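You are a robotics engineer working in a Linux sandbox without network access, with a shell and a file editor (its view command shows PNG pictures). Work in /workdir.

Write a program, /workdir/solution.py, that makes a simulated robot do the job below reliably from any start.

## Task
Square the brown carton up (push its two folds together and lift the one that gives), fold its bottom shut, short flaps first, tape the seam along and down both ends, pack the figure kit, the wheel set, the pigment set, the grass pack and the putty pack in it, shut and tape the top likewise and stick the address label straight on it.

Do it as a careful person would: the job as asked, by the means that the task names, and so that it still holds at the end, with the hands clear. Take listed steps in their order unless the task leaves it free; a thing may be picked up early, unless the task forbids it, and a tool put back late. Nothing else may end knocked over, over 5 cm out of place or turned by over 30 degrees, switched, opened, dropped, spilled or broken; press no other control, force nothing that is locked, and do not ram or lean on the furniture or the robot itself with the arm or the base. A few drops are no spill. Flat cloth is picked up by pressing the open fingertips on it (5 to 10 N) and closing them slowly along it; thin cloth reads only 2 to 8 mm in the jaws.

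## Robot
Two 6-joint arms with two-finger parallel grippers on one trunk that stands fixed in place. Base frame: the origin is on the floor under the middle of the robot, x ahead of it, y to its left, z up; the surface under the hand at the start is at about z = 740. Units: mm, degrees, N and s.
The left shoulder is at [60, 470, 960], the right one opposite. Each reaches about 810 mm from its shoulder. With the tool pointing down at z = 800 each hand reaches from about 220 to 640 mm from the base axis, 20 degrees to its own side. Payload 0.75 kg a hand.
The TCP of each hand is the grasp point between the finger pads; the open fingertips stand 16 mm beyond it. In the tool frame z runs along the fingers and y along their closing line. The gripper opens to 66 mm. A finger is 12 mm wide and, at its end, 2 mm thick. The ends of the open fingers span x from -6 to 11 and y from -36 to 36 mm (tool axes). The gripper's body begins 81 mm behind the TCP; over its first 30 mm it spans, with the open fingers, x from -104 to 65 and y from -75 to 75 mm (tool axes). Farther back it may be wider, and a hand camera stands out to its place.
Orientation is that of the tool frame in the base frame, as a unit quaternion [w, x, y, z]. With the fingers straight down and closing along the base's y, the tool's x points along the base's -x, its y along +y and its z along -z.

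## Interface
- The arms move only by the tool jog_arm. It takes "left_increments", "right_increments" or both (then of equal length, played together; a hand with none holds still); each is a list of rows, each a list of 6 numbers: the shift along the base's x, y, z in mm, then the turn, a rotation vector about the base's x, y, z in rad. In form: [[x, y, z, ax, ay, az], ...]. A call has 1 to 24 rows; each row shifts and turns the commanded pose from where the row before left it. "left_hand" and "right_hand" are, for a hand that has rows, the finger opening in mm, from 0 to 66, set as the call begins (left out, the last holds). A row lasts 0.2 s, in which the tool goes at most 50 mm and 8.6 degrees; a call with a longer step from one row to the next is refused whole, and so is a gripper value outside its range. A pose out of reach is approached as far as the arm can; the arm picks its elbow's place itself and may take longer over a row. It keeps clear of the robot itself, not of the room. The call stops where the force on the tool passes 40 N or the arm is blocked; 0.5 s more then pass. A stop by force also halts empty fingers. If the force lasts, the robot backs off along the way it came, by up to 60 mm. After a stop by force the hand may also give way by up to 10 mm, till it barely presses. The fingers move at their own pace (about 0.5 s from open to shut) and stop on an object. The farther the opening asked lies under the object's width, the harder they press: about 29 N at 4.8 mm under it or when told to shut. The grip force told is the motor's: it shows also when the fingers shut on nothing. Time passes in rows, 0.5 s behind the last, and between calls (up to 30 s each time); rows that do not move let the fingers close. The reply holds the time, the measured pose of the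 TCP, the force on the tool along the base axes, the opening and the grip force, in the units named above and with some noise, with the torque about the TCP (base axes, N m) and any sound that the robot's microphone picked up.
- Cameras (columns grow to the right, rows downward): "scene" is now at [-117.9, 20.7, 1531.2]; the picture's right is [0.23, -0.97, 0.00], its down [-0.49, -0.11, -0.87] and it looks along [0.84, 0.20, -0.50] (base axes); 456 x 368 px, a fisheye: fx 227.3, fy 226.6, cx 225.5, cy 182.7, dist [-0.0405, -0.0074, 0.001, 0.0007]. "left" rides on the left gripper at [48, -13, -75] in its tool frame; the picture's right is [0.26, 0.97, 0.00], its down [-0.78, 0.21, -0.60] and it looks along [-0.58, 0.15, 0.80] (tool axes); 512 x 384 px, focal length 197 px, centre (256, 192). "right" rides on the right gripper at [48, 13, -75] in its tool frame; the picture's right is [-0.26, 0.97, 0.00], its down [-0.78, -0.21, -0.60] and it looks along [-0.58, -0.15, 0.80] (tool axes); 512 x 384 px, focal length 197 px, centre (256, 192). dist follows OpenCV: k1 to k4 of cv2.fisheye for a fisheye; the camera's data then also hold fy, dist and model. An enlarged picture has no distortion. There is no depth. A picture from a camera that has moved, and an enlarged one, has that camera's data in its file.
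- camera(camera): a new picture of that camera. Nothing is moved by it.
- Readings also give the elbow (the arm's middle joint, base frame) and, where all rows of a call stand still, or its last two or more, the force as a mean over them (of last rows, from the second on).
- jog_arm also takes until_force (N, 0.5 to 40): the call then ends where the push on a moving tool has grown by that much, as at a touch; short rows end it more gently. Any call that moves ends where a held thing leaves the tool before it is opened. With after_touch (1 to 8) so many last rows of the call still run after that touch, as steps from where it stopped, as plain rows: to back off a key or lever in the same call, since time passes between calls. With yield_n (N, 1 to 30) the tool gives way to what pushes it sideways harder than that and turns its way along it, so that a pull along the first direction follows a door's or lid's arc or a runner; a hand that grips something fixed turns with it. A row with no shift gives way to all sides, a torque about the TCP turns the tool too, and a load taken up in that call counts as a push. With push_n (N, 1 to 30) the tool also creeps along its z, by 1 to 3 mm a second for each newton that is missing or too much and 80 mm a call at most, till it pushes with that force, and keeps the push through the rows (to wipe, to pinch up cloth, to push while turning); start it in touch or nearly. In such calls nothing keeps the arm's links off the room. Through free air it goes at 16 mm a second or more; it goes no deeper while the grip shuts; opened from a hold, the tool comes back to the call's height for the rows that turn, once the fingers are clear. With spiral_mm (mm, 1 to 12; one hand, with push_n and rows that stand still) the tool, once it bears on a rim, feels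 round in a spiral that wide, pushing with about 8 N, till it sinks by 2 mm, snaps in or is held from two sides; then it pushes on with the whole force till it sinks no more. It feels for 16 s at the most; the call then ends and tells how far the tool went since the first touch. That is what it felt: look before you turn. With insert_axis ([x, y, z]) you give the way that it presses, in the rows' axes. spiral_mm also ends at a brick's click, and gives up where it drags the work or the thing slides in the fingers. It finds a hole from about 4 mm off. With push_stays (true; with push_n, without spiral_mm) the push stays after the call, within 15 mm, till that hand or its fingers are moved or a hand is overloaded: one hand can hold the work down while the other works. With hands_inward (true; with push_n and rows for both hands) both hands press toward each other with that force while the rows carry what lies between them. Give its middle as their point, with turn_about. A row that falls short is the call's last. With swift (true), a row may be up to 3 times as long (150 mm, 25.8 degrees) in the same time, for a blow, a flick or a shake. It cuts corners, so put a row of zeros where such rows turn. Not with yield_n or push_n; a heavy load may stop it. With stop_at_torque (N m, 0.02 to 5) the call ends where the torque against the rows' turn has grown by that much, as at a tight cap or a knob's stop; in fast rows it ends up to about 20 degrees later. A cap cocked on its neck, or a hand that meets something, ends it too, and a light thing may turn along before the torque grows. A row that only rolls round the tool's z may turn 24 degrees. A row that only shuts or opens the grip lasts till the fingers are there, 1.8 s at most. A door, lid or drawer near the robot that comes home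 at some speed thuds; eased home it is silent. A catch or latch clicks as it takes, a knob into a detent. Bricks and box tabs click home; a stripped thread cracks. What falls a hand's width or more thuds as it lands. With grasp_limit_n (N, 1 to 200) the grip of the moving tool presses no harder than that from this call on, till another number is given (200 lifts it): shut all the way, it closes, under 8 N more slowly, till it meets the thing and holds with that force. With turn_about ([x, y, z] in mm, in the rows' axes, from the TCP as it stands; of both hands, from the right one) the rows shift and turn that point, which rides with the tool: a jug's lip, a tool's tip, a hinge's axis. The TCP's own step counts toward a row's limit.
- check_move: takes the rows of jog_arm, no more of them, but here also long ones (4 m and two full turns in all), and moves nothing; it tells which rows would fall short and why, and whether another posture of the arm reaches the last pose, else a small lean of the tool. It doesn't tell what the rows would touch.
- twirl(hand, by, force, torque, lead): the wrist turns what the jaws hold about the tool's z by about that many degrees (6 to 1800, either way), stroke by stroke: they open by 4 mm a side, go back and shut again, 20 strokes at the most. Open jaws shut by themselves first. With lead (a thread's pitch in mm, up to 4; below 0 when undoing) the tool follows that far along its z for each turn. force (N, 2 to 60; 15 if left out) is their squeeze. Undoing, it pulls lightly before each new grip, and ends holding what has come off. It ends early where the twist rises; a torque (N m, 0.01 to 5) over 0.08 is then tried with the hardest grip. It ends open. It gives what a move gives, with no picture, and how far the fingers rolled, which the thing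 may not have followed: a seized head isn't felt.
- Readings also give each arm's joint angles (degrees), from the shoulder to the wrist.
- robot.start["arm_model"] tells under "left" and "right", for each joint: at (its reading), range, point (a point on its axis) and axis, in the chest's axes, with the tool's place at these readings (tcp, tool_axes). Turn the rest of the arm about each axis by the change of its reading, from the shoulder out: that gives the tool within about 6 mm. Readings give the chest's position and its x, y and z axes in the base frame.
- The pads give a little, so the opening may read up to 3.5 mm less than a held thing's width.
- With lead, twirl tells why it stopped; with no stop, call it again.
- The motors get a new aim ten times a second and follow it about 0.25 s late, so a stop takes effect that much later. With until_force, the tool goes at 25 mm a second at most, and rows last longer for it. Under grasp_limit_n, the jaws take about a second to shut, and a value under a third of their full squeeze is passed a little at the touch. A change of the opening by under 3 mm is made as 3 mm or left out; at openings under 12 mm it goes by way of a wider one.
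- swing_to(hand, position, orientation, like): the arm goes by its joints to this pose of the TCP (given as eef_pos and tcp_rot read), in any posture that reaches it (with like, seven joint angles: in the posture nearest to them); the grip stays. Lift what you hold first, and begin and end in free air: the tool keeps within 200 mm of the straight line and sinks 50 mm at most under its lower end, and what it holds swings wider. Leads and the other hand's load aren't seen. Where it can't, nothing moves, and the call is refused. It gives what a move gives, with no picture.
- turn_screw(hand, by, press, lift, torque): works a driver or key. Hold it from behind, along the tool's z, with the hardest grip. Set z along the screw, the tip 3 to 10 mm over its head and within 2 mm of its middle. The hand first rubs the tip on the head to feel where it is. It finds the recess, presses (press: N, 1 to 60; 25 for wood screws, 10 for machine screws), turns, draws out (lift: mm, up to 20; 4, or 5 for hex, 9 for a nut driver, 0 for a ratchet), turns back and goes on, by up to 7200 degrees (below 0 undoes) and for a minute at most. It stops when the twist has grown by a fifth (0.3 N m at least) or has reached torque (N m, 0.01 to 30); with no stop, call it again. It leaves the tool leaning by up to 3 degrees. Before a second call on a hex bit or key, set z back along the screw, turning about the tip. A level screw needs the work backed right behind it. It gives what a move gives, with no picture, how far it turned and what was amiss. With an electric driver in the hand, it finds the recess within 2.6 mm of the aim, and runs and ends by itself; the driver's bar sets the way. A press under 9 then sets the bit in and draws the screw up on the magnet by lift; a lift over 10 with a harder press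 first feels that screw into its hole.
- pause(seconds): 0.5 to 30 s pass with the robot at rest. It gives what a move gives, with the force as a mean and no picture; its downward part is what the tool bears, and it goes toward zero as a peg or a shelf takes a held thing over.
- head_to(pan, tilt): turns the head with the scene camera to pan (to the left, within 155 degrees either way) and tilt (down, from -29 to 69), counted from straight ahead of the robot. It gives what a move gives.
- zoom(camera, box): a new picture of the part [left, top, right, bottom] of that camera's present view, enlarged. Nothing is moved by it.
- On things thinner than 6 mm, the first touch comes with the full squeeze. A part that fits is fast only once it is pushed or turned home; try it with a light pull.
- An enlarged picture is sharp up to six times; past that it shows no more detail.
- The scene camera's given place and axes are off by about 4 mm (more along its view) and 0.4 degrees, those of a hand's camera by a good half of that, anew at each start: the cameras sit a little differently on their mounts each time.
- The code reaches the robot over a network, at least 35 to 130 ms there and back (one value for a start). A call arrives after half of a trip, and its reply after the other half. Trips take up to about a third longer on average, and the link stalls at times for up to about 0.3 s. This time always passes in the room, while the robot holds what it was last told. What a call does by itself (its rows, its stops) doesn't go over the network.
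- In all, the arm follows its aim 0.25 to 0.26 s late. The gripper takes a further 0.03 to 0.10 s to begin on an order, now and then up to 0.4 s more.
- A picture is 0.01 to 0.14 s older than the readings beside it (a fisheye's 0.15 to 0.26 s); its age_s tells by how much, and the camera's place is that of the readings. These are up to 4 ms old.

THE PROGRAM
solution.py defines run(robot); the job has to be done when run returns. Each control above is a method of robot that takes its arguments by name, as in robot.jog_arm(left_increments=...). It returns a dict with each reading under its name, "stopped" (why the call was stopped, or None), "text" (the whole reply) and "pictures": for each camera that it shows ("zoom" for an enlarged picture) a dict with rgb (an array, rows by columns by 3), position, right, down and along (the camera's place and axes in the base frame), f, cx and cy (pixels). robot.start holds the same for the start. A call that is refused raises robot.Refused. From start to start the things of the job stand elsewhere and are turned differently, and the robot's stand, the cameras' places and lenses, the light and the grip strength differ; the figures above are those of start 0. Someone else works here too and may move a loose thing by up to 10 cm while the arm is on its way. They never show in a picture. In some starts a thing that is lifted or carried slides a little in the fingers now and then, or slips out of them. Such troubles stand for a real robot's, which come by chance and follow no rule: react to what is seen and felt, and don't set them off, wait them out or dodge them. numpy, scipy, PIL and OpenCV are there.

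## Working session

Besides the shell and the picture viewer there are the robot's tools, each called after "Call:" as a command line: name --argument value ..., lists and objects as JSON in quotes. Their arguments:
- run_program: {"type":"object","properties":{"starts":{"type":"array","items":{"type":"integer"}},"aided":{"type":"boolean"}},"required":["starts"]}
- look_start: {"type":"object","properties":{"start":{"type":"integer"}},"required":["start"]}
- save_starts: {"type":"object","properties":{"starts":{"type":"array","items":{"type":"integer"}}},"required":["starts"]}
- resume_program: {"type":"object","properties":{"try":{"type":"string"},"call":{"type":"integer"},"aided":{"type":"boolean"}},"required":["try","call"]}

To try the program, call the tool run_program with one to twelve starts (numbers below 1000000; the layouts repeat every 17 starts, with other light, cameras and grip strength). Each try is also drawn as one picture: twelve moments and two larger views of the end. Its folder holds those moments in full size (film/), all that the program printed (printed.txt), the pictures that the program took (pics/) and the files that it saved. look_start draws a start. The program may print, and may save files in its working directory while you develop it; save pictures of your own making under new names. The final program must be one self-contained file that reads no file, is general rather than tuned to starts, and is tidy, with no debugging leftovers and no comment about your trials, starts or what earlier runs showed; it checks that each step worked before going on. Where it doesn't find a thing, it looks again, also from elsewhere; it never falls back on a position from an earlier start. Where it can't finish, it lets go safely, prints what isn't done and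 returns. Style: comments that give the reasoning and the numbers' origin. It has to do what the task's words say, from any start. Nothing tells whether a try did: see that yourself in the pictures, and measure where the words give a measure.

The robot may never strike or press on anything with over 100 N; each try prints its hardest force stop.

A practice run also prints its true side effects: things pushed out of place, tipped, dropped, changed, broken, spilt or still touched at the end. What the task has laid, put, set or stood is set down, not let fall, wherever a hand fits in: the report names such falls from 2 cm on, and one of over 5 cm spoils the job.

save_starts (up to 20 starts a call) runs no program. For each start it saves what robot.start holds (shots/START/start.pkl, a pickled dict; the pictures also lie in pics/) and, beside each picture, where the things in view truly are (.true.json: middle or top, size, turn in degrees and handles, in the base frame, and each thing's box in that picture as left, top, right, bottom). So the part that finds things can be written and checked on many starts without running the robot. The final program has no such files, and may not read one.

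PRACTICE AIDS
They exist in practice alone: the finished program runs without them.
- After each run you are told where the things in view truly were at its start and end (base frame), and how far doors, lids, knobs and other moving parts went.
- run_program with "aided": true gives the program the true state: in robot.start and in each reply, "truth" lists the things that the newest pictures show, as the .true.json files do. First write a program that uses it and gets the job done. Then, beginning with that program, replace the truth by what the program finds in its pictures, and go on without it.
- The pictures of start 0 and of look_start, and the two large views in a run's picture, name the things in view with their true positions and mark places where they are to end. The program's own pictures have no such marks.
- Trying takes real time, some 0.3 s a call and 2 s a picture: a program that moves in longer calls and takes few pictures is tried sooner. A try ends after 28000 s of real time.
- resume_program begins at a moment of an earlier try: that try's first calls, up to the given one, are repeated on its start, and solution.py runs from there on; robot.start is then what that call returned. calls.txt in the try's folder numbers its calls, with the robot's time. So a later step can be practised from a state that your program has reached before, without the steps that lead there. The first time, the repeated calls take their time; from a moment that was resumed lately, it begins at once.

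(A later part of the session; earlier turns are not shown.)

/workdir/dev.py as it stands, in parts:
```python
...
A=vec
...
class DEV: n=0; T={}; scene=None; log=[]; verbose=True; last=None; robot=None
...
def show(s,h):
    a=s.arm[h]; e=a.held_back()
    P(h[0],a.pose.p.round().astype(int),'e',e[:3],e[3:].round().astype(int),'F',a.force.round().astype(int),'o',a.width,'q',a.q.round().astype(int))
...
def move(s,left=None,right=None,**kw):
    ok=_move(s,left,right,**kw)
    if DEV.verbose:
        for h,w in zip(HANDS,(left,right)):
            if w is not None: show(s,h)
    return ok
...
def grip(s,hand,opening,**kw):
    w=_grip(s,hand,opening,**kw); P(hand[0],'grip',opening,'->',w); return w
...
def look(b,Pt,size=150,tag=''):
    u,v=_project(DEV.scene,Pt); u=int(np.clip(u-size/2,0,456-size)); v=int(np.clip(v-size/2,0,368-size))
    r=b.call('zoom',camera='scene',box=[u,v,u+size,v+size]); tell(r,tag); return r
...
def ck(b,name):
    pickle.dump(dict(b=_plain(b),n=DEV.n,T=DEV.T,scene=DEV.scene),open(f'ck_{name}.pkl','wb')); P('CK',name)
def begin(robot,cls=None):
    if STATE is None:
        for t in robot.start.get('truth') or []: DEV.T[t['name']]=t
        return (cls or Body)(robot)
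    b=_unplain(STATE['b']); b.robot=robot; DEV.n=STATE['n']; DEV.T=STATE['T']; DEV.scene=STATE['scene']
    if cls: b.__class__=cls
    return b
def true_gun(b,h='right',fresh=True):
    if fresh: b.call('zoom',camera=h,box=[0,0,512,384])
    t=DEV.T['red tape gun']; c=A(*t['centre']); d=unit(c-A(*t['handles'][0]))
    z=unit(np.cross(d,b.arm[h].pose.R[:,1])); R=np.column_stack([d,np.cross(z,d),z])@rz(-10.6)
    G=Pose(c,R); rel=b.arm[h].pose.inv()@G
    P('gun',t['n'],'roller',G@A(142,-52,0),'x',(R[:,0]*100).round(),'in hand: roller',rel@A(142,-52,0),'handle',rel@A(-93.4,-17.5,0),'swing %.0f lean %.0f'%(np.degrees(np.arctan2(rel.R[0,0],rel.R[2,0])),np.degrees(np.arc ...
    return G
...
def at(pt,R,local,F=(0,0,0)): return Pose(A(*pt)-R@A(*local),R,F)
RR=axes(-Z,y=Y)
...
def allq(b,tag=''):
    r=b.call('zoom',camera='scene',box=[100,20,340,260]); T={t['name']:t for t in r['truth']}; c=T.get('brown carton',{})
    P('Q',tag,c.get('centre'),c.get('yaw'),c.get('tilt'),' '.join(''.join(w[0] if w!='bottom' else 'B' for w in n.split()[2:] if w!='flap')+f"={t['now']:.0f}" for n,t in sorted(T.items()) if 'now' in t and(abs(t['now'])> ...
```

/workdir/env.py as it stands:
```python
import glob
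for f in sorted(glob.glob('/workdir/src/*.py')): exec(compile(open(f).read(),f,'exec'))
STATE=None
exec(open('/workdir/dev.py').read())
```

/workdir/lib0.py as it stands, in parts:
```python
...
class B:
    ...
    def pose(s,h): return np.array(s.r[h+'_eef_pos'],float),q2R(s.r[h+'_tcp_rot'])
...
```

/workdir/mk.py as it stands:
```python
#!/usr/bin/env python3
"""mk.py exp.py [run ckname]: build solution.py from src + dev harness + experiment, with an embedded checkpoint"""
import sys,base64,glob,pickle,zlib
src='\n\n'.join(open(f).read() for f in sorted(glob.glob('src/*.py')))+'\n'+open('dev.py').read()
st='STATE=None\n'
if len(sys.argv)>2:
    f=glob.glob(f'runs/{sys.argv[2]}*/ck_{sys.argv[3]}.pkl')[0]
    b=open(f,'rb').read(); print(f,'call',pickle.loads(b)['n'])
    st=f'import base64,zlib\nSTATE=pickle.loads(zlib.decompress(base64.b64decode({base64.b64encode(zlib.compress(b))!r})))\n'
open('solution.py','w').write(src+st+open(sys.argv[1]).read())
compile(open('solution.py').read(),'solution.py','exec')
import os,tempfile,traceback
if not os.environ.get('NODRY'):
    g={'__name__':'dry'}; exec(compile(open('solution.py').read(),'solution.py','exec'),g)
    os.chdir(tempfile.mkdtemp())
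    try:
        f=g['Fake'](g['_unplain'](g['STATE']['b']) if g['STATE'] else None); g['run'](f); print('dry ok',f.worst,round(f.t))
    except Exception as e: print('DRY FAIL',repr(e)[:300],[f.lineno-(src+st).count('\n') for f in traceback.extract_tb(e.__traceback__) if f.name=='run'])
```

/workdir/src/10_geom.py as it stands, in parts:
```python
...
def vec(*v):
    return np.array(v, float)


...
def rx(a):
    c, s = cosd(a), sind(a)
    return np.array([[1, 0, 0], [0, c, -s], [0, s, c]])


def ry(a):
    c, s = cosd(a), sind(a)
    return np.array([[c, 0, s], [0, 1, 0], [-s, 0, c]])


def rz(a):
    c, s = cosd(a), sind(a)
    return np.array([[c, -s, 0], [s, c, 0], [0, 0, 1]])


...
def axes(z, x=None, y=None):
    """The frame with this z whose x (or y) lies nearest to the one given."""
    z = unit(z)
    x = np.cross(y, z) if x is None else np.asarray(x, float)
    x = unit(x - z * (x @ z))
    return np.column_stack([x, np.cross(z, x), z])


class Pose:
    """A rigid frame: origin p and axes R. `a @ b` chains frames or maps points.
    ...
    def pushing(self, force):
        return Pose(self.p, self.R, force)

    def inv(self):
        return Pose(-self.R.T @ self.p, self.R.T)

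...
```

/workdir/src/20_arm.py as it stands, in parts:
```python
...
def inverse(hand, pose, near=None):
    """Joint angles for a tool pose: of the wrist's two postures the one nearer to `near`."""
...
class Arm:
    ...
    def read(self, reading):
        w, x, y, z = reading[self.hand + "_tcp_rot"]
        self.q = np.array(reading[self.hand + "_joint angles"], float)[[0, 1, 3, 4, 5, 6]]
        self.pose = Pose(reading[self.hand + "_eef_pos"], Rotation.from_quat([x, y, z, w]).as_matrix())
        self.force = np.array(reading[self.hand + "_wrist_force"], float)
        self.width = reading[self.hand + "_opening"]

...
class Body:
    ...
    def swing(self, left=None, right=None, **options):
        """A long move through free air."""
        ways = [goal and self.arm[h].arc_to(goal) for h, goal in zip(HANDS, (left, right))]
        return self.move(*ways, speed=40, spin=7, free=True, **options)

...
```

```bash
cd /workdir; cat > e1.py <<'E'
def run(robot):
    b=begin(robot); L,R=b.arm['left'],b.arm['right']; DEV.verbose=False
    C=Pose((338,-142,0),rz(-5)); TP=A(7.5,0,16)
    t=DEV.T['red tape gun']; G=Pose(t['centre'],rz(t['yaw'])); p=G@A(-95,-17,0); Rt=axes(-Z,y=G.R[:,1])
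    RL=rz(-45)@ry(-48)@RR
    def hold(y,z,F=0): return (C@at((0,y,z),RL,TP)).pushing(-F*Z)
    b.move(left=L.goal+A(0,20,60),right=R.goal+A(0,-50,60))
    b.swing(left=hold(-10,1000),right=Pose(p+200*Z,Rt),grip={'left':66,'right':50})
    b.move(right=Pose(p+40*Z,Rt),free=True); b.move(right=Pose(p+8*Z,Rt),speed=10); b.grip('right',0,rows=5)
    b.move(right=[Pose(p+A(20,0,120),Rt),Pose(p+A(80,0,220),Rt),Pose(p+A(100,30,320),Rt)],speed=15)
    true_gun(b)
    b.move(right=Pose(A(420,-400,1130),ry(26)@RR),spin=4,free=True); rel=R.pose.inv()@true_gun(b)
    def gun(y,z,lean,F=(0,0,0)):
        Rg=rx(lean)@axes(X,x=-Z)
        return (C@Pose(A(0,y,z)-Rg@A(142,-52,0),Rg)@rel.inv()).pushing(C.R@A(*F))
    b.move(right=[gun(-280,990,10),gun(-100,1000,35),gun(100,1000,35),gun(150,990,35),gun(150,865,35)],speed=20,spin=4,free=True); rel=R.pose.inv()@true_gun(b); show(b,'right')
    b.move(left=[hold(-10,960)],free=True); b.move(left=[hold(-10,915,6),hold(-10,911,15)],speed=6); allq(b,'held'); show(b,'left')
    look(b,A(340,-100,900),150); ck(b,'a')
    b.move(right=[gun(125,862,35),gun(125,862,35,(0,-5,0))],speed=5); true_gun(b); show(b,'right'); look(b,A(340,-50,900),80)
    b.move(right=[gun(125,905,35,(0,-5,0))],speed=5); true_gun(b); show(b,'right'); look(b,A(340,-50,900),80)
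    b.move(right=[gun(122,919,35,(0,-4,-4)),gun(113,923,35,(0,-2,-8)),gun(70,923,35,(0,-2,-8))],speed=5); true_gun(b); show(b,'right'); look(b,A(340,-50,900),80); ck(b,'b')
E
python3 mk.py e1.py 047 c
```

```text
runs/047_start0/ck_c.pkl call 137
DRY FAIL Trouble("the right hand can't reach [ 417. -400. 1124.] [  9.   18.   56.1   4.7 127.8  12.6]") [12]
```

```bash
cd /workdir; sed -i 's/b.move(right=Pose(A(420,-400,1130),ry(26)@RR),spin=4,free=True)/b.move(right=Pose(A(370,-370,1090),rx(15)@ry(26)@RR),spin=4,free=True)/; s/gun(-280,990,10),gun(-100,1000,35)/gun(-190,900,20),gun(-170,980,35),gun(-100,1000,35)/' e1.py; python3 mk.py e1.py 047 c
```

```text
runs/047_start0/ck_c.pkl call 137
DRY FAIL Trouble("the right hand can't reach [ 392. -359. 1095.] [  8.4  17.9  66.8  22.3 125.9  11. ]") [16]
```

```bash
cd /workdir; cat > t.py <<'E'
exec(open('/workdir/env.py').read())
C=Pose((338,-142,0),rz(-5))
Rg=axes(vec(-.93,0,-.37),x=vec(-.37,0,.93)); 
rel=Pose(vec(-90,-39,233)-Rg@vec(142,-52,0),Rg); print(Rg[:,1])
def gun(y,z,lean):
    Rg=rx(lean)@axes(X,x=-Z)
    return (C@Pose(A(0,y,z)-Rg@A(142,-52,0),Rg)@rel.inv())
for a in [(-190,900,20),(-190,900,35),(-170,980,35),(-170,1000,45),(-100,1000,35),(100,1000,35),(150,990,35),(150,865,35),(125,923,35),(0,923,35),(-125,923,35),(-125,860,35),(-125,860,15),(-125,860,0)]:
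    p=gun(*a); print(a,p.p,inverse('right',p),p.p-200*p.R[:,2])
E
python3 t.py
```

```text
[0. 1. 0.]
(-190, 900, 20) [ 319.7 -380.1 1148. ] [  3.5  -4.9  83.6  24.9 118.9  13.4] [ 387.8 -449.8 1322.7]
(-190, 900, 35) [ 314.2 -442.4 1127. ] [-14.9  -5.7  92.8  32.  119.5  -7.5] [ 378.6 -555.  1279.2]
(-170, 980, 35) [ 316.  -422.5 1207. ] [-11.5  -3.3  74.5  39.9 130.5   7.3] [ 380.3 -535.1 1359.2]
(-170, 1000, 45) [ 312.7 -460.  1204.2] [-22.   -2.1  77.9  46.  133.7  -2.2] [ 374.9 -597.4 1335.6]
(-100, 1000, 35) [ 322.1 -352.7 1227. ] [  0.8  -1.8  68.8  44.5 125.9  21.8] [ 386.4 -465.4 1379.2]
(100, 1000, 35) [ 339.5 -153.5 1227. ] [ 30.7  15.5  45.4  44.1 111.2  48.3] [ 403.9 -266.1 1379.2]
(150, 990, 35) [ 343.9 -103.7 1217. ] [ 36.1  24.   33.9  43.4 110.1  54.1] [ 408.2 -216.3 1369.2]
(150, 865, 35) [ 343.9 -103.7 1092. ] [36.1 14.  74.5 40.2 87.  33.6] [ 408.2 -216.3 1244.2]
(125, 923, 35) [ 341.7 -128.6 1150. ] [33.5 12.  66.2 40.7 96.6 38.3] [ 406.1 -241.2 1302.2]
(0, 923, 35) [ 330.8 -253.1 1150. ] [ 17.3  -1.2  83.3  40.8 104.1  23.5] [ 395.2 -365.7 1302.2]
(-125, 923, 35) [ 319.9 -377.6 1150. ] [ -3.6  -6.2  89.   37.3 116.7   5.9] [ 384.3 -490.3 1302.2]
(-125, 860, 35) [ 319.9 -377.6 1087. ] [ -3.6  -6.4 101.3  34.5 106.9  -1.7] [ 384.3 -490.3 1239.2]
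(-125, 860, 15) [ 327.3 -293.6 1111.3] [ 19.9  -0.   84.1  23.3 109.   27.1] [ 396.7 -348.  1290.8]
(-125, 860, 0) [ 333.  -227.9 1109.8] [ 34.2  12.7  66.5  15.2 117.1  44.2] [ 406.7 -234.3 1295.6]
```

```bash
cd /workdir; python3 - <<'E'
s=open('e1.py').read()
s=s.replace("def gun(y,z,lean,F=(0,0,0)):\n        Rg=rx(lean)@axes(X,x=-Z)","def gun(y,z,lean,F=(0,0,0),side=0):\n        Rg=rx(lean)@ry(side)@axes(X,x=-Z)")
s=s.replace("gun(-190,900,20),gun(-170,980,35),gun(-100,1000,35)","gun(-190,900,20,side=-5),gun(-170,980,25,side=-15),gun(-100,1000,35,side=-10)")
open('e1.py','w').write(s)
E
python3 mk.py e1.py 047 c
```

```text
runs/047_start0/ck_c.pkl call 137
DRY FAIL Trouble("the right hand can't reach [ 393. -358. 1098.] [  8.4  18.2  65.9  22.6 126.6  11.3]") [16]
```

```bash
cd /workdir; python3 - <<'E'
s=open('dev.py').read()
s=s.replace("def true_gun(b,h='right',fresh=True):\n","def true_gun(b,h='right',fresh=True):\n    if type(b.robot).__name__=='Fake':\n        Rg=axes(vec(-.93,0,-.37),x=vec(-.37,0,.93)); return b.arm[h].pose@Pose(vec(-90,-39,233)-Rg@vec(142,-52,0),Rg)\n")
open('dev.py','w').write(s)
E
python3 mk.py e1.py 047 c
```

```text
runs/047_start0/ck_c.pkl call 137
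dry ok {'left': {'slack': 27, 'pitch': 32, 'jump': 5}, 'right': {'slack': 9, 'pitch': 26, 'jump': 10}} 37
```

Call:
resume_program --try "047_start0" --call 137 --aided true

```text
start 0: the program ran to its end; ended at 294 s after 26 calls; force stops 0; side effects: show carton back is still touched; show carton back bottom is still touched; show carton front bottom is still touched; tape gun is still touched; picture: runs/048_start0/film.png
truly, at the start (base frame, mm): brown carton middle [365.0, -65.0, 742.0], turned -90.0 degrees; figure kit middle [318.0, 117.0, 753.0], turned 177.0 degrees; brown carton inside top [325.0, -65.0, 818.0], turned -90.0 degrees; wheel set middle [320.0, 228.0, 755.0], turned 90.0 degrees; pigment set middle [486.0, 243.0, 757.0], turned -48.0 degrees; grass pack middle [476.0, 85.0, 752.0], turned -24.0 degrees; putty pack middle [620.0, 138.0, 754.0], turned 61.0 degrees; address label middle [580.0, -10.0, 815.0], turned -90.0 degrees; brown carton back bottom flap middle [281.0, -215.0, 751.0], turned to 0.0 degrees (shut 90.0, open 0.0); brown carton back wall middle [365.0, -215.0, 751.0], turned to 178.0 degrees (shut 90.0, open 0.0); brown carton front bottom flap middle [281.0, -65.0, 742.0], turned to 0.0 degrees (shut 90.0, open 0.0); brown carton left bottom flap middle [285.0, -30.0, 748.0], turned to 0.0 degrees (shut 90.0, open 0.0); brown carton left wall middle [365.0, -30.0, 748.0], turned to 2.0 degrees (shut 90.0, open 0.0); brown carton back top flap middle [449.0, -215.0, 751.0], turned to 0.0 degrees (shut 90.0, open 0.0); brown carton front top flap middle [449.0, -65.0, 742.0], turned to 0.0 degrees (shut 90.0, open 0.0); brown carton left top flap middle [445.0, -30.0, 748.0], turned to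 0.0 degrees (shut 90.0, open 0.0)
truly, at the end (base frame, mm): brown carton middle [223.0, -137.0, 860.0], turned -93.0 degrees; figure kit middle [315.0, 118.0, 753.0], turned 176.0 degrees; brown carton inside top [299.0, -142.0, 900.0], turned -93.0 degrees; wheel set middle [320.0, 228.0, 755.0], turned 90.0 degrees; pigment set middle [486.0, 243.0, 757.0], turned -48.0 degrees; grass pack middle [476.0, 85.0, 752.0], turned -24.0 degrees; putty pack middle [620.0, 138.0, 754.0], turned 61.0 degrees; address label middle [580.0, -10.0, 815.0], turned -90.0 degrees; brown carton back bottom flap middle [337.0, -150.0, 906.0], turned to 90.3 degrees (shut 90.0, open 0.0); brown carton back wall middle [376.0, -152.0, 861.0], turned to 92.4 degrees (shut 90.0, open 0.0); brown carton left bottom flap middle [302.0, -71.0, 902.0], turned to 90.0 degrees (shut 90.0, open 0.0); brown carton front bottom flap middle [258.0, -139.0, 920.0], turned to 68.9 degrees (shut 90.0, open 0.0); brown carton right bottom flap middle [296.0, -218.0, 902.0], turned to 90.0 degrees (shut 90.0, open 0.0); brown carton left wall middle [306.0, -33.0, 861.0], turned to 87.6 degrees (shut 90.0, open 0.0); brown carton back top flap middle [379.0, -153.0, 778.0], turned to -3.0 degrees (shut 90.0, open 0.0); red tape gun middle [408.0, -102.0, 1070.0], turned 53.0 degrees
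truly, parts that move: brown carton back bottom flap turns from 90 (shut) to 0 (open) degrees: 0 at the start, -2.9 to 90.3 on the way, 90.3 at the end; brown carton back wall turns from 90 (shut) to 0 (open) degrees: 178 at the start, 89.9 to 178 on the way, 92.4 at the end; brown carton front bottom flap turns from 90 (shut) to 0 (open) degrees: 0 at the start, 0 to 90.3 on the way, 68.9 at the end; brown carton left bottom flap turns from 90 (shut) to 0 (open) degrees: 0 at the start, 0 to 90 on the way, 90 at the end; brown carton left wall turns from 90 (shut) to 0 (open) degrees: 2 at the start, 2 to 90.1 on the way, 87.6 at the end; brown carton back top flap turns from 90 (shut) to 0 (open) degrees: 0 at the start, -7.9 to 1 on the way, -3 at the end; brown carton front top flap turns from 90 (shut) to 0 (open) degrees: 0 at the start, 0 to 4.8 on the way, 4.8 at the end; brown carton left top flap turns from 90 (shut) to 0 (open) degrees: 0 at the start, 0 to 0 on the way, -0 at the end
```

```bash
cd /workdir; ./S 4 380
```

```text
/workdir/runs/048_start0/
142 r grip 0 -> 22.0
144 gun 144 roller [ 482.8 -457.7  852.1] x [ 37.  -9. -92.] in hand: roller [-97.5 -35.3 231.4] handle [-4.4  1.3 15.5] swing -23 lean -1
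146 gun 146 roller [ 357.5 -346.2  830. ] x [ -4.  23. -97.] in hand: roller [-99.4 -38.6 234.8] handle [-5.7 -0.1 19.5] swing -24 lean -1
148    >> stopped in row 6 (left hand): the arm was blocked; the commanded pose is now the measured one
149 gun 149 roller [ 471.8 -142.   971.7] x [ 42.  14. -90.] in hand: roller [-187.4  -82.4  153.7] handle [-18.2   0.3   8.2] swing -49 lean -12
149 r [ 371 -148 1207] e [0. 0. 0.] [0 0 0] F [-17 -12 -21] o 25.4 q [ 30  21  41  43 111  59]
152 Q held [239.0, -138.0, 861.0] -93.0 90 bB=90 bt=-1 fB=69 lB=90 lw=87 rB=90
152 l [ 370 -128  925] e [37.2 18.4 -2.4] [-2  3  8] F [ 2 -6 22] o 66.0 q [ 67  42  64 -31  32  47]
153 T  C[239, -138, 861] yaw-93 tilt90 In[316, -143, 901] bB=90 bt=-1 bw=93 fB=69 gun[428, -80, 1105] 52 83 lB=90 lw=87 rB=90
153 CK a
156 gun 156 roller [543.5 -41.5 935.4] x [ 71.  50. -50.] in hand: roller [-271.1  -38.9   -6.4] handle [-36.1  -2.4 -11. ] swing -89 lean -0
156 r [ 346 -146 1095] e [13.8 -8.5  7.1] [ 2 -1 -1] F [ 9 -3  7] o 18.0 q [ 26  24  72  60 109  17]
157 T  C[238, -138, 861] yaw-93 tilt90 In[314, -143, 901] bB=90 bt=-2 bw=93 fB=70 gun[446, -78, 1046] 36 69 lB=90 lw=87 rB=90
159 gun 159 roller [510.6 -33.8 938.7] x [ 59.  51. -62.] in hand: roller [-268.9  -44.3   28.2] handle [-37.8  -0.2  -7.1] swing -81 lean -2
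159 r [ 343 -143 1126] e [10.3 -5.1 -4.4] [-1  0 -2] F [ -8  -6 -16] o 18.6 q [ 27  24  65  61 112  26]
160 T  C[237, -138, 861] yaw-93 tilt90 In[314, -143, 901] bB=90 bt=-3 bw=93 fB=69 gun[432, -69, 1063] 41 68 lB=90 lw=87 rB=90
162 gun 160 roller [511.5 -34.4 939.1] x [ 59.  51. -62.] in hand: roller [-296.5  -36.6   29.2] handle [-66.6  19.1   4. ] swing -84 lean -5
162 r [ 331 -179 1131] e [  3.4  13.5 -17.5] [0 0 2] F [22 13 -3] o 18.0 q [ 24  20  71  60 116  20]
163 T  C[223, -137, 860] yaw-93 tilt89 In[299, -142, 900] bB=90 bt=-3 bw=92 fB=69 gun[408, -102, 1070] 53 70 lB=90 lw=88 rB=90
163 CK b
```

View /workdir/v/a.png

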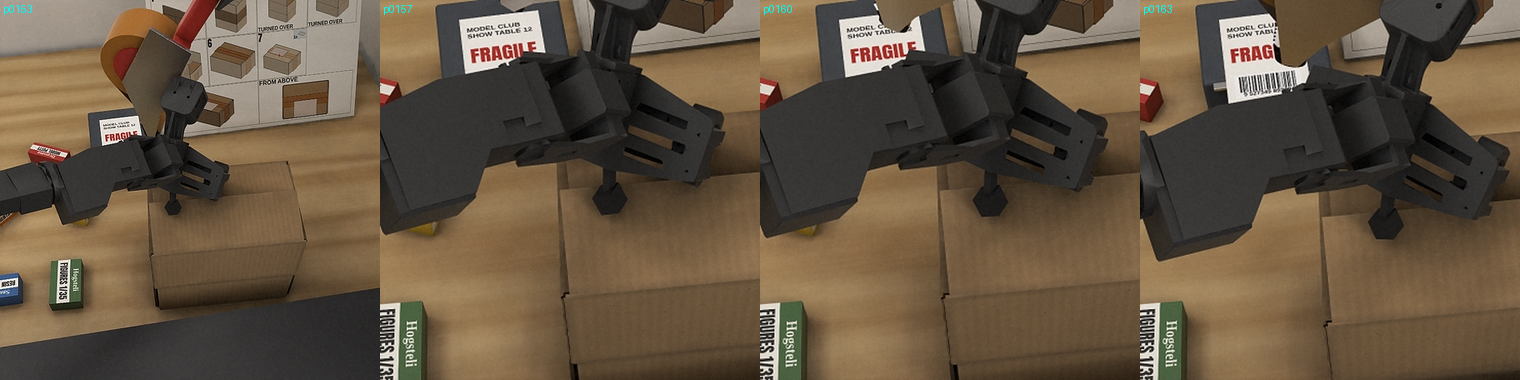

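```bash
cd /workdir; cat > e1.py <<'E'
def run(robot):
    b=begin(robot); L,R=b.arm['left'],b.arm['right']; DEV.verbose=False
    C=Pose((338,-142,0),rz(-5)); TP=A(7.5,0,16)
    t=DEV.T['red tape gun']; G=Pose(t['centre'],rz(t['yaw'])); p=G@A(-95,-17,0); Rt=axes(-Z,y=G.R[:,1])
    b.move(left=L.goal+A(0,20,60),right=R.goal+A(0,-50,60))
    b.swing(left=Pose((300,250,1000),RR),right=Pose(p+200*Z,Rt),grip={'left':66,'right':50})
    b.move(right=Pose(p+40*Z,Rt),free=True); b.move(right=Pose(p+8*Z,Rt),speed=10); b.grip('right',0,rows=5)
    b.move(right=[Pose(p+A(20,0,120),Rt),Pose(p+A(80,0,220),Rt),Pose(p+A(100,30,320),Rt)],speed=15)
    true_gun(b); ck(b,'h')
    b.move(right=Pose(A(370,-370,1090),rx(15)@ry(26)@RR),spin=4,free=True); rel=R.pose.inv()@true_gun(b)
    def gun(y,z,lean,F=(0,0,0),side=0):
        Rg=rx(lean)@ry(side)@axes(X,x=-Z)
        return (C@Pose(A(0,y,z)-Rg@A(142,-52,0),Rg)@rel.inv()).pushing(C.R@A(*F))
    b.move(right=[gun(-190,900,20,side=-5),gun(-170,980,25,side=-15),gun(-100,1000,35,side=-10),gun(80,990,45)],speed=20,spin=4,free=True); rel=R.pose.inv()@true_gun(b); show(b,'right')
    look(b,A(340,-100,940),110); ck(b,'a')
    b.move(right=[gun(80,940,45,(0,0,-4)),gun(80,923,45,(0,0,-10))],speed=5); true_gun(b); show(b,'right'); look(b,A(340,-100,920),90)
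    b.move(right=[gun(40,923,45,(0,-2,-10))],speed=5); true_gun(b); show(b,'right'); look(b,A(340,-100,920),90)
    b.move(right=[gun(-30,923,45,(0,-2,-10))],speed=5); true_gun(b); show(b,'right'); look(b,A(340,-100,920),90); ck(b,'b')
E
python3 mk.py e1.py 047 c
```

```text
runs/047_start0/ck_c.pkl call 137
dry ok {'left': {'slack': 39, 'pitch': 47, 'jump': 5}, 'right': {'slack': 9, 'pitch': 26, 'jump': 7}} 31
```

Call:
resume_program --try "047_start0" --call 137 --aided true

```text
start 0: the program ran to its end; ended at 284 s after 21 calls; force stops 0; side effects: tape gun is still touched; picture: runs/049_start0/film.png
truly, at the start (base frame, mm): brown carton middle [365.0, -65.0, 742.0], turned -90.0 degrees; figure kit middle [318.0, 117.0, 753.0], turned 177.0 degrees; brown carton inside top [325.0, -65.0, 818.0], turned -90.0 degrees; wheel set middle [320.0, 228.0, 755.0], turned 90.0 degrees; pigment set middle [486.0, 243.0, 757.0], turned -48.0 degrees; grass pack middle [476.0, 85.0, 752.0], turned -24.0 degrees; putty pack middle [620.0, 138.0, 754.0], turned 61.0 degrees; address label middle [580.0, -10.0, 815.0], turned -90.0 degrees; brown carton back bottom flap middle [281.0, -215.0, 751.0], turned to 0.0 degrees (shut 90.0, open 0.0); brown carton back wall middle [365.0, -215.0, 751.0], turned to 178.0 degrees (shut 90.0, open 0.0); brown carton front bottom flap middle [281.0, -65.0, 742.0], turned to 0.0 degrees (shut 90.0, open 0.0); brown carton left bottom flap middle [285.0, -30.0, 748.0], turned to 0.0 degrees (shut 90.0, open 0.0); brown carton left wall middle [365.0, -30.0, 748.0], turned to 2.0 degrees (shut 90.0, open 0.0); brown carton back top flap middle [449.0, -215.0, 751.0], turned to 0.0 degrees (shut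 90.0, open 0.0); brown carton front top flap middle [449.0, -65.0, 742.0], turned to 0.0 degrees (shut 90.0, open 0.0); brown carton left top flap middle [445.0, -30.0, 748.0], turned to 0.0 degrees (shut 90.0, open 0.0)
truly, at the end (base frame, mm): brown carton middle [260.0, -134.0, 861.0], turned -95.0 degrees; figure kit middle [315.0, 118.0, 753.0], turned 176.0 degrees; brown carton inside top [337.0, -141.0, 901.0], turned -95.0 degrees; wheel set middle [320.0, 228.0, 755.0], turned 90.0 degrees; pigment set middle [486.0, 243.0, 757.0], turned -48.0 degrees; grass pack middle [476.0, 85.0, 752.0], turned -24.0 degrees; putty pack middle [620.0, 138.0, 754.0], turned 61.0 degrees; address label middle [580.0, -10.0, 815.0], turned -90.0 degrees; red tape gun middle [338.0, -240.0, 1058.0], turned 79.0 degrees; brown carton right bottom flap middle [332.0, -217.0, 903.0], turned to 89.6 degrees (shut 90.0, open 0.0); brown carton right wall middle [327.0, -255.0, 861.0], turned to 87.7 degrees (shut 90.0, open 0.0); brown carton back bottom flap middle [375.0, -149.0, 909.0], turned to 87.1 degrees (shut 90.0, open 0.0); brown carton front bottom flap middle [298.0, -137.0, 913.0], turned to 81.2 degrees (shut 90.0, open 0.0); brown carton left wall middle [346.0, -32.0, 861.0], turned to 87.7 degrees (shut 90.0, open 0.0); brown carton back wall middle [413.0, -153.0, 861.0], turned to 92.3 degrees (shut 90.0, open 0.0); brown carton left bottom flap middle [341.0, -70.0, 904.0], turned to 89.5 degrees (shut 90.0, open 0.0)
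truly, parts that move: brown carton back bottom flap turns from 90 (shut) to 0 (open) degrees: 0 at the start, 0 to 87.2 on the way, 87.1 at the end; brown carton back wall turns from 90 (shut) to 0 (open) degrees: 178 at the start, 92.2 to 178 on the way, 92.3 at the end; brown carton front bottom flap turns from 90 (shut) to 0 (open) degrees: 0 at the start, 0 to 81.4 on the way, 81.2 at the end; brown carton left bottom flap turns from 90 (shut) to 0 (open) degrees: 0 at the start, 0 to 89.5 on the way, 89.5 at the end; brown carton left wall turns from 90 (shut) to 0 (open) degrees: 2 at the start, 2 to 87.8 on the way, 87.7 at the end; brown carton back top flap turns from 90 (shut) to 0 (open) degrees: 0 at the start, -0.9 to 0 on the way, -0.8 at the end; brown carton front top flap turns from 90 (shut) to 0 (open) degrees: 0 at the start, 0 to 1.6 on the way, 1.6 at the end; brown carton left top flap turns from 90 (shut) to 0 (open) degrees: 0 at the start, 0 to 0 on the way, -0 at the end
```

```bash
cd /workdir; ./S 4 380
```

```text
/workdir/runs/049_start0/
142 r grip 0 -> 22.0
144 gun 144 roller [ 485.3 -456.3  851.9] x [ 38.  -8. -92.] in hand: roller [-99.3 -33.2 231.2] handle [-4.4  0.5 15.7] swing -24 lean 0
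144 CK h
146 gun 146 roller [ 357.4 -346.8  830.1] x [ -4.  22. -97.] in hand: roller [-98.8 -38.5 234.3] handle [-5.2  0.5 19.1] swing -24 lean -1
148 gun 148 roller [342.  -64.  981.7] x [  5.  69. -72.] in hand: roller [-98.6 -37.1 236.9] handle [-5.5  1.3 21.3] swing -23 lean -1
148 r [ 334 -219 1190] e [-0.1 -0.3 -4.5] [-1  0  0] F [-11  -4 -12] o 21.7 q [ 19   2  76  51 104  26]
149 T  C[262, -134, 861] yaw-95 tilt90 bB=53 bw=92 fB=53 gun[338, -125, 1120] 85 89 lB=89 lt=-0 lw=88 rB=89 rt=0 rw=88
149 CK a
151 gun 151 roller [364.4 -62.5 924.2] x [ 13.  72. -68.] in hand: roller [-112.2  -33.9  230.7] handle [-4.7 -1.3 20.9] swing -27 lean 0
151 r [ 338 -223 1126] e [ 3.1 -2.1 -2.5] [ 0 -1  1] F [10  2  5] o 21.7 q [18  0 91 50 96 14]
152 T  C[260, -134, 861] yaw-95 tilt90 In[337, -141, 901] bB=87 bw=92 fB=81 gun[348, -129, 1059] 80 85 lB=90 lw=88 rB=90 rt=0 rw=88
154 gun 154 roller [ 360.8 -101.6  923.2] x [ 13.  72. -68.] in hand: roller [-113.3  -34.4  230.1] handle [-4.7 -1.8 20.9] swing -27 lean 0
154 r [ 334 -261 1125] e [ 2.7 -0.9 -3.1] [ 0 -1  1] F [11  5  4] o 21.7 q [ 12  -2  94  49 100   9]
155 T  C[260, -134, 861] yaw-95 tilt90 In[337, -141, 901] bB=87 bw=92 fB=81 gun[344, -168, 1058] 80 85 lB=90 lw=88 rB=90 rt=0 rw=88
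157 gun 157 roller [ 353.9 -174.7  922.6] x [ 13.  71. -69.] in hand: roller [-112.6  -37.   229.1] handle [-4.5 -2.6 20. ] swing -27 lean 0
157 r [ 328 -332 1126] e [ 2.8 -1.4 -2.5] [0 0 1] F [11  2  3] o 21.7 q [  0  -4  97  47 108   1]
158 T  C[260, -134, 861] yaw-95 tilt90 In[337, -141, 901] bB=87 bw=92 fB=81 gun[338, -240, 1058] 79 85 lB=90 lw=88 rB=90 rt=0 rw=88
158 CK b
```

View /workdir/v/a.png

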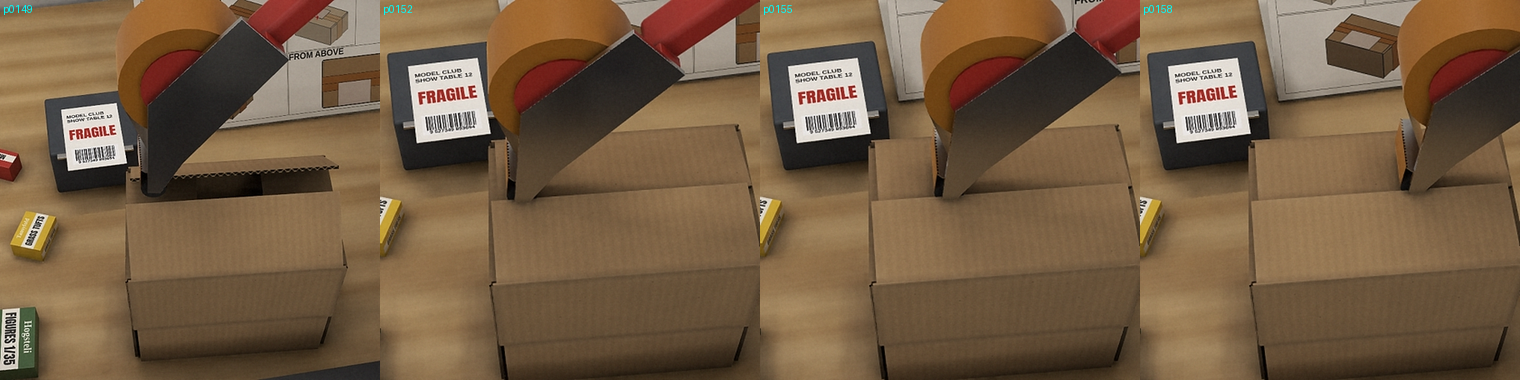

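```bash
cd /workdir; cat > e1.py <<'E'
def run(robot):
    b=begin(robot); L,R=b.arm['left'],b.arm['right']; DEV.verbose=False
    C=Pose((338,-142,0),rz(-5)); TP=A(2.5,0,16)
    rel=R.pose.inv()@true_gun(b)
    def gun(y,z,lean,F=(0,0,0),side=0):
        Rg=rx(lean)@ry(side)@axes(X,x=-Z)
        return (C@Pose(A(0,y,z)-Rg@A(142,-52,0),Rg)@rel.inv()).pushing(C.R@A(*F))
    RL=rz(-50)@ry(-45)@rz(180)@RR
    def hold(y,z,F=0,x=0): return (C@at((x,y,z),RL,TP)).pushing(-F*Z)
    b.move(right=[gun(160,990,35),gun(160,870,35)],speed=20,spin=4,free=True); rel=R.pose.inv()@true_gun(b)
    b.swing(left=hold(100,1050,x=-130)); b.move(left=[hold(-40,1000,x=-100),hold(-50,970)],free=True); show(b,'left')
    b.move(left=[hold(-50,950),hold(-50,915,6),hold(-50,911,15)],speed=5); allq(b,'held'); show(b,'left')
    look(b,A(340,-100,900),150); ck(b,'a')
    b.move(right=[gun(125,862,35),gun(125,862,35,(0,-5,0))],speed=5); true_gun(b); show(b,'right'); look(b,A(340,-50,900),80)
    b.move(right=[gun(125,905,35,(0,-5,0))],speed=5); true_gun(b); show(b,'right'); look(b,A(340,-50,900),80)
    b.move(right=[gun(122,919,35,(0,-4,-4)),gun(113,923,35,(0,-2,-8)),gun(80,923,35,(0,-2,-8))],speed=5); true_gun(b); show(b,'right'); look(b,A(340,-50,900),80); ck(b,'b')
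E
python3 mk.py e1.py 049 a
```

```text
runs/049_start0/ck_a.pkl call 149
dry ok {'right': {'slack': 15, 'pitch': 87, 'jump': 14}, 'left': {'slack': 17, 'pitch': 40, 'jump': 8}} 26
```

Call:
resume_program --try "049_start0" --call 149 --aided true

```text
start 0: the program ran to its end; ended at 302 s after 18 calls; force stops 0; side effects: show carton back bottom is still touched; tape gun is still touched; show carton front bottom is still touched; picture: runs/050_start0/film.png
truly, at the start (base frame, mm): brown carton middle [365.0, -65.0, 742.0], turned -90.0 degrees; figure kit middle [318.0, 117.0, 753.0], turned 177.0 degrees; brown carton inside top [325.0, -65.0, 818.0], turned -90.0 degrees; wheel set middle [320.0, 228.0, 755.0], turned 90.0 degrees; pigment set middle [486.0, 243.0, 757.0], turned -48.0 degrees; grass pack middle [476.0, 85.0, 752.0], turned -24.0 degrees; putty pack middle [620.0, 138.0, 754.0], turned 61.0 degrees; address label middle [580.0, -10.0, 815.0], turned -90.0 degrees; brown carton back bottom flap middle [281.0, -215.0, 751.0], turned to 0.0 degrees (shut 90.0, open 0.0); brown carton back wall middle [365.0, -215.0, 751.0], turned to 178.0 degrees (shut 90.0, open 0.0); brown carton front bottom flap middle [281.0, -65.0, 742.0], turned to 0.0 degrees (shut 90.0, open 0.0); brown carton left bottom flap middle [285.0, -30.0, 748.0], turned to 0.0 degrees (shut 90.0, open 0.0); brown carton left wall middle [365.0, -30.0, 748.0], turned to 2.0 degrees (shut 90.0, open 0.0); brown carton back top flap middle [449.0, -215.0, 751.0], turned to 0.0 degrees (shut 90.0, open 0.0); brown carton front top flap middle [449.0, -65.0, 742.0], turned to 0.0 degrees (shut 90.0, open 0.0); brown carton left top flap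 middle [445.0, -30.0, 748.0], turned to 0.0 degrees (shut 90.0, open 0.0)
truly, at the end (base frame, mm): brown carton middle [242.0, -142.0, 861.0], turned -94.0 degrees; figure kit middle [315.0, 118.0, 753.0], turned 176.0 degrees; brown carton inside top [318.0, -148.0, 901.0], turned -94.0 degrees; wheel set middle [320.0, 228.0, 755.0], turned 90.0 degrees; grass pack middle [476.0, 85.0, 752.0], turned -24.0 degrees; putty pack middle [620.0, 138.0, 754.0], turned 61.0 degrees; address label middle [580.0, -10.0, 815.0], turned -90.0 degrees; brown carton back bottom flap middle [358.0, -153.0, 917.0], turned to 74.1 degrees (shut 90.0, open 0.0); brown carton right bottom flap middle [313.0, -222.0, 903.0], turned to 89.4 degrees (shut 90.0, open 0.0); brown carton front bottom flap middle [280.0, -145.0, 910.0], turned to 85.6 degrees (shut 90.0, open 0.0); brown carton back wall middle [395.0, -155.0, 861.0], turned to 90.8 degrees (shut 90.0, open 0.0); brown carton left bottom flap middle [324.0, -75.0, 903.0], turned to 89.5 degrees (shut 90.0, open 0.0); brown carton right wall middle [310.0, -260.0, 861.0], turned to 89.2 degrees (shut 90.0, open 0.0); red tape gun middle [338.0, -90.0, 1073.0], turned 89.0 degrees; brown carton left wall middle [327.0, -37.0, 861.0], turned to 89.2 degrees (shut 90.0, open 0.0); brown carton front top flap middle [245.0, -142.0, 778.0], turned to 5.4 degrees (shut 90.0, open 0.0)
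truly, parts that move: brown carton back bottom flap turns from 90 (shut) to 0 (open) degrees: 0 at the start, 0 to 74.1 on the way, 74.1 at the end; brown carton back wall turns from 90 (shut) to 0 (open) degrees: 178 at the start, 90.6 to 178 on the way, 90.8 at the end; brown carton front bottom flap turns from 90 (shut) to 0 (open) degrees: 0 at the start, 0 to 85.6 on the way, 85.6 at the end; brown carton left bottom flap turns from 90 (shut) to 0 (open) degrees: 0 at the start, 0 to 89.5 on the way, 89.5 at the end; brown carton left wall turns from 90 (shut) to 0 (open) degrees: 2 at the start, 2 to 89.3 on the way, 89.2 at the end; brown carton back top flap turns from 90 (shut) to 0 (open) degrees: 0 at the start, -7.3 to 0 on the way, -7.2 at the end; brown carton front top flap turns from 90 (shut) to 0 (open) degrees: 0 at the start, 0 to 5.4 on the way, 5.4 at the end; brown carton left top flap turns from 90 (shut) to 0 (open) degrees: 0 at the start, 0 to 0 on the way, -0 at the end
```

```bash
cd /workdir; ./S 4 380
```

```text
/workdir/runs/050_start0/
150 gun 150 roller [344.5 -64.1 981.7] x [  6.  69. -72.] in hand: roller [-101.  -37.  236.] handle [-5.6  1.3 21.4] swing -24 lean -1
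152 gun 152 roller [345.8  16.4 860. ] x [  3.  55. -83.] in hand: roller [-98.6 -37.4 236.8] handle [-4.5  2.4 21.9] swing -24 lean -1
155 l [ 310 -187  980] e [-16.3  -5.8   0.5] [ 0  0 -2] F [-8 22 -4] o 66.0 q [  72   49   39  -14   49 -159]
157 Q held [255.0, -137.0, 861.0] -97.0 90 bB=71 bt=-1 fB=82 lB=89 lw=89 rB=89
157 l [ 343 -178  932] e [16.7  3.6 11.1] [ 0 -2  0] F [ 0  1 16] o 66.0 q [  70   50   47  -19   39 -156]
158 T  C[255, -137, 861] yaw-97 tilt90 In[331, -145, 901] bB=71 bt=-1 bw=91 fB=82 gun[348, -19, 1009] 85 89 lB=89 lw=89 rB=89 rw=89
158 CK a
160 gun 160 roller [343.9   7.2 867.4] x [  4.  64. -77.] in hand: roller [-99.3 -26.7 239.1] handle [-5.1  1.1 22.4] swing -23 lean 2
160 r [ 339 -131 1088] e [-3.5  8.3 -2.8] [ 2 -1  2] F [17 21 -2] o 21.7 q [32 11 80 43 89 25]
161 T  C[242, -142, 861] yaw-94 tilt90 In[319, -148, 901] bB=74 bt=-7 bw=91 fB=85 ft=5 gun[340, -44, 1010] 86 88 lB=89 lw=89 rB=89
163 gun 163 roller [348.1 -22.2 903.1] x [  2.  58. -82.] in hand: roller [-90.1 -36.2 241.8] handle [-5.1  2.6 23. ] swing -21 lean -1
163 r [ 350 -146 1132] e [ 7.  -7.2 -1.5] [ 0  0 -1] F [ -8  -4 -10] o 21.7 q [30 11 72 43 96 33]
164 T  C[242, -142, 861] yaw-94 tilt90 In[318, -148, 901] bB=74 bt=-7 bw=91 fB=86 ft=5 gun[350, -62, 1049] 88 91 lB=90 lw=89 rB=89
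166 gun 166 roller [336.1 -35.3 932. ] x [  0.  66. -75.] in hand: roller [-90.7 -15.8 244.7] handle [-5.6  2.5 23.3] swing -21 lean 4
166 r [ 340 -181 1149] e [ 1.   2.6 -2.9] [ 1 -1  1] F [14 11  3] o 22.3 q [ 26   7  74  44 100  29]
167 T  C[242, -142, 861] yaw-94 tilt90 In[318, -148, 901] bB=74 bt=-7 bw=91 fB=86 ft=5 gun[338, -90, 1073] 89 90 lB=90 lw=89 rB=89
167 CK b
```

View /workdir/v/a.png

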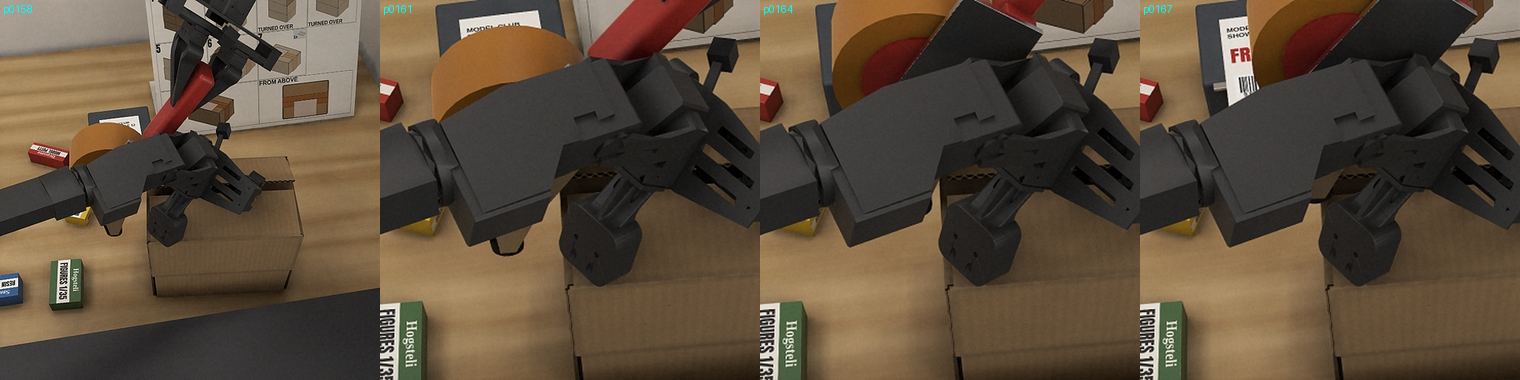

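```bash
cd /workdir; cat > e1.py <<'E'
def run(robot):
    b=begin(robot); L,R=b.arm['left'],b.arm['right']; DEV.verbose=False
    C=Pose((338,-142,0),rz(-5)); TP=A(2.5,0,16)
    rel=R.pose.inv()@true_gun(b)
    def gun(y,z,lean,F=(0,0,0),side=0):
        Rg=rx(lean)@ry(side)@axes(X,x=-Z)
        return (C@Pose(A(0,y,z)-Rg@A(142,-52,0),Rg)@rel.inv()).pushing(C.R@A(*F))
    RL=rx(-45)@rz(90)@RR
    def hold(y,z,F=0,x=0): return (C@at((x,y,z),RL,TP)).pushing(-F*Z)
    b.move(right=[gun(0,990,35)],speed=20,spin=4,free=True)
    b.swing(left=hold(200,1000),grip={'left':50}); b.move(left=[hold(90,975)],free=True); show(b,'left')
    b.move(left=[hold(90,950),hold(90,915,8),hold(90,911,15)],speed=5); allq(b,'held'); show(b,'left')
    rel=R.pose.inv()@true_gun(b)
    b.move(right=[gun(10,935,35)],speed=10,free=True); rel=R.pose.inv()@true_gun(b)
    look(b,A(340,-100,900),150); ck(b,'a')
    b.move(right=[gun(10,923,35,(0,0,-3)),gun(10,923,35,(0,0,-12))],speed=5); true_gun(b); show(b,'right'); look(b,A(340,-160,920),90)
    b.move(right=[gun(-30,923,35,(0,-2,-12))],speed=5); true_gun(b); show(b,'right'); look(b,A(340,-160,920),90)
    b.move(right=[gun(-90,923,35,(0,-2,-12))],speed=5); true_gun(b); show(b,'right'); look(b,A(340,-160,920),90); ck(b,'b')
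E
python3 mk.py e1.py 049 a
```

```text
runs/049_start0/ck_a.pkl call 149
dry ok {'right': {'slack': 11, 'pitch': 99, 'jump': 5}, 'left': {'slack': 38, 'pitch': 41, 'jump': 5}} 19
```

Call:
resume_program --try "049_start0" --call 149 --aided true

```text
start 0: the program ran to its end; ended at 296 s after 19 calls; force stops 0; side effects: show carton back bottom is still touched; show carton front bottom is still touched; tape gun is still touched; picture: runs/051_start0/film.png
truly, at the start (base frame, mm): brown carton middle [365.0, -65.0, 742.0], turned -90.0 degrees; figure kit middle [318.0, 117.0, 753.0], turned 177.0 degrees; brown carton inside top [325.0, -65.0, 818.0], turned -90.0 degrees; wheel set middle [320.0, 228.0, 755.0], turned 90.0 degrees; pigment set middle [486.0, 243.0, 757.0], turned -48.0 degrees; grass pack middle [476.0, 85.0, 752.0], turned -24.0 degrees; putty pack middle [620.0, 138.0, 754.0], turned 61.0 degrees; address label middle [580.0, -10.0, 815.0], turned -90.0 degrees; brown carton back bottom flap middle [281.0, -215.0, 751.0], turned to 0.0 degrees (shut 90.0, open 0.0); brown carton back wall middle [365.0, -215.0, 751.0], turned to 178.0 degrees (shut 90.0, open 0.0); brown carton front bottom flap middle [281.0, -65.0, 742.0], turned to 0.0 degrees (shut 90.0, open 0.0); brown carton left bottom flap middle [285.0, -30.0, 748.0], turned to 0.0 degrees (shut 90.0, open 0.0); brown carton left wall middle [365.0, -30.0, 748.0], turned to 2.0 degrees (shut 90.0, open 0.0); brown carton back top flap middle [449.0, -215.0, 751.0], turned to 0.0 degrees (shut 90.0, open 0.0); brown carton front top flap middle [449.0, -65.0, 742.0], turned to 0.0 degrees (shut 90.0, open 0.0); brown carton left top flap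 middle [445.0, -30.0, 748.0], turned to 0.0 degrees (shut 90.0, open 0.0)
truly, at the end (base frame, mm): brown carton middle [262.0, -134.0, 861.0], turned -95.0 degrees; figure kit middle [315.0, 118.0, 753.0], turned 176.0 degrees; brown carton inside top [339.0, -141.0, 901.0], turned -95.0 degrees; wheel set middle [320.0, 228.0, 755.0], turned 90.0 degrees; pigment set middle [486.0, 243.0, 757.0], turned -48.0 degrees; grass pack middle [476.0, 85.0, 752.0], turned -24.0 degrees; putty pack middle [620.0, 138.0, 754.0], turned 61.0 degrees; address label middle [580.0, -10.0, 815.0], turned -90.0 degrees; brown carton left bottom flap middle [344.0, -71.0, 903.0], turned to 90.0 degrees (shut 90.0, open 0.0); brown carton left wall middle [349.0, -33.0, 861.0], turned to 87.8 degrees (shut 90.0, open 0.0); brown carton front bottom flap middle [300.0, -138.0, 907.0], turned to 90.3 degrees (shut 90.0, open 0.0); brown carton back bottom flap middle [377.0, -150.0, 907.0], turned to 90.3 degrees (shut 90.0, open 0.0); red tape gun middle [326.0, -275.0, 1065.0], turned 86.0 degrees; brown carton left top flap middle [349.0, -33.0, 782.0], turned to -0.0 degrees (shut 90.0, open 0.0); brown carton back wall middle [415.0, -154.0, 861.0], turned to 92.2 degrees (shut 90.0, open 0.0); brown carton right bottom flap middle [333.0, -218.0, 903.0], turned to 90.0 degrees (shut 90.0, open 0.0)
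truly, parts that move: brown carton back bottom flap turns from 90 (shut) to 0 (open) degrees: 0 at the start, 0 to 90.3 on the way, 90.3 at the end; brown carton back wall turns from 90 (shut) to 0 (open) degrees: 178 at the start, 92.2 to 178 on the way, 92.2 at the end; brown carton front bottom flap turns from 90 (shut) to 0 (open) degrees: 0 at the start, 0 to 90.3 on the way, 90.3 at the end; brown carton left bottom flap turns from 90 (shut) to 0 (open) degrees: 0 at the start, 0 to 90 on the way, 90 at the end; brown carton left wall turns from 90 (shut) to 0 (open) degrees: 2 at the start, 2 to 87.8 on the way, 87.8 at the end; brown carton back top flap turns from 90 (shut) to 0 (open) degrees: 0 at the start, 0 to 0 on the way, 0 at the end; brown carton front top flap turns from 90 (shut) to 0 (open) degrees: 0 at the start, 0 to 1.4 on the way, 1.1 at the end; brown carton left top flap turns from 90 (shut) to 0 (open) degrees: 0 at the start, 0 to 0 on the way, -0 at the end
```

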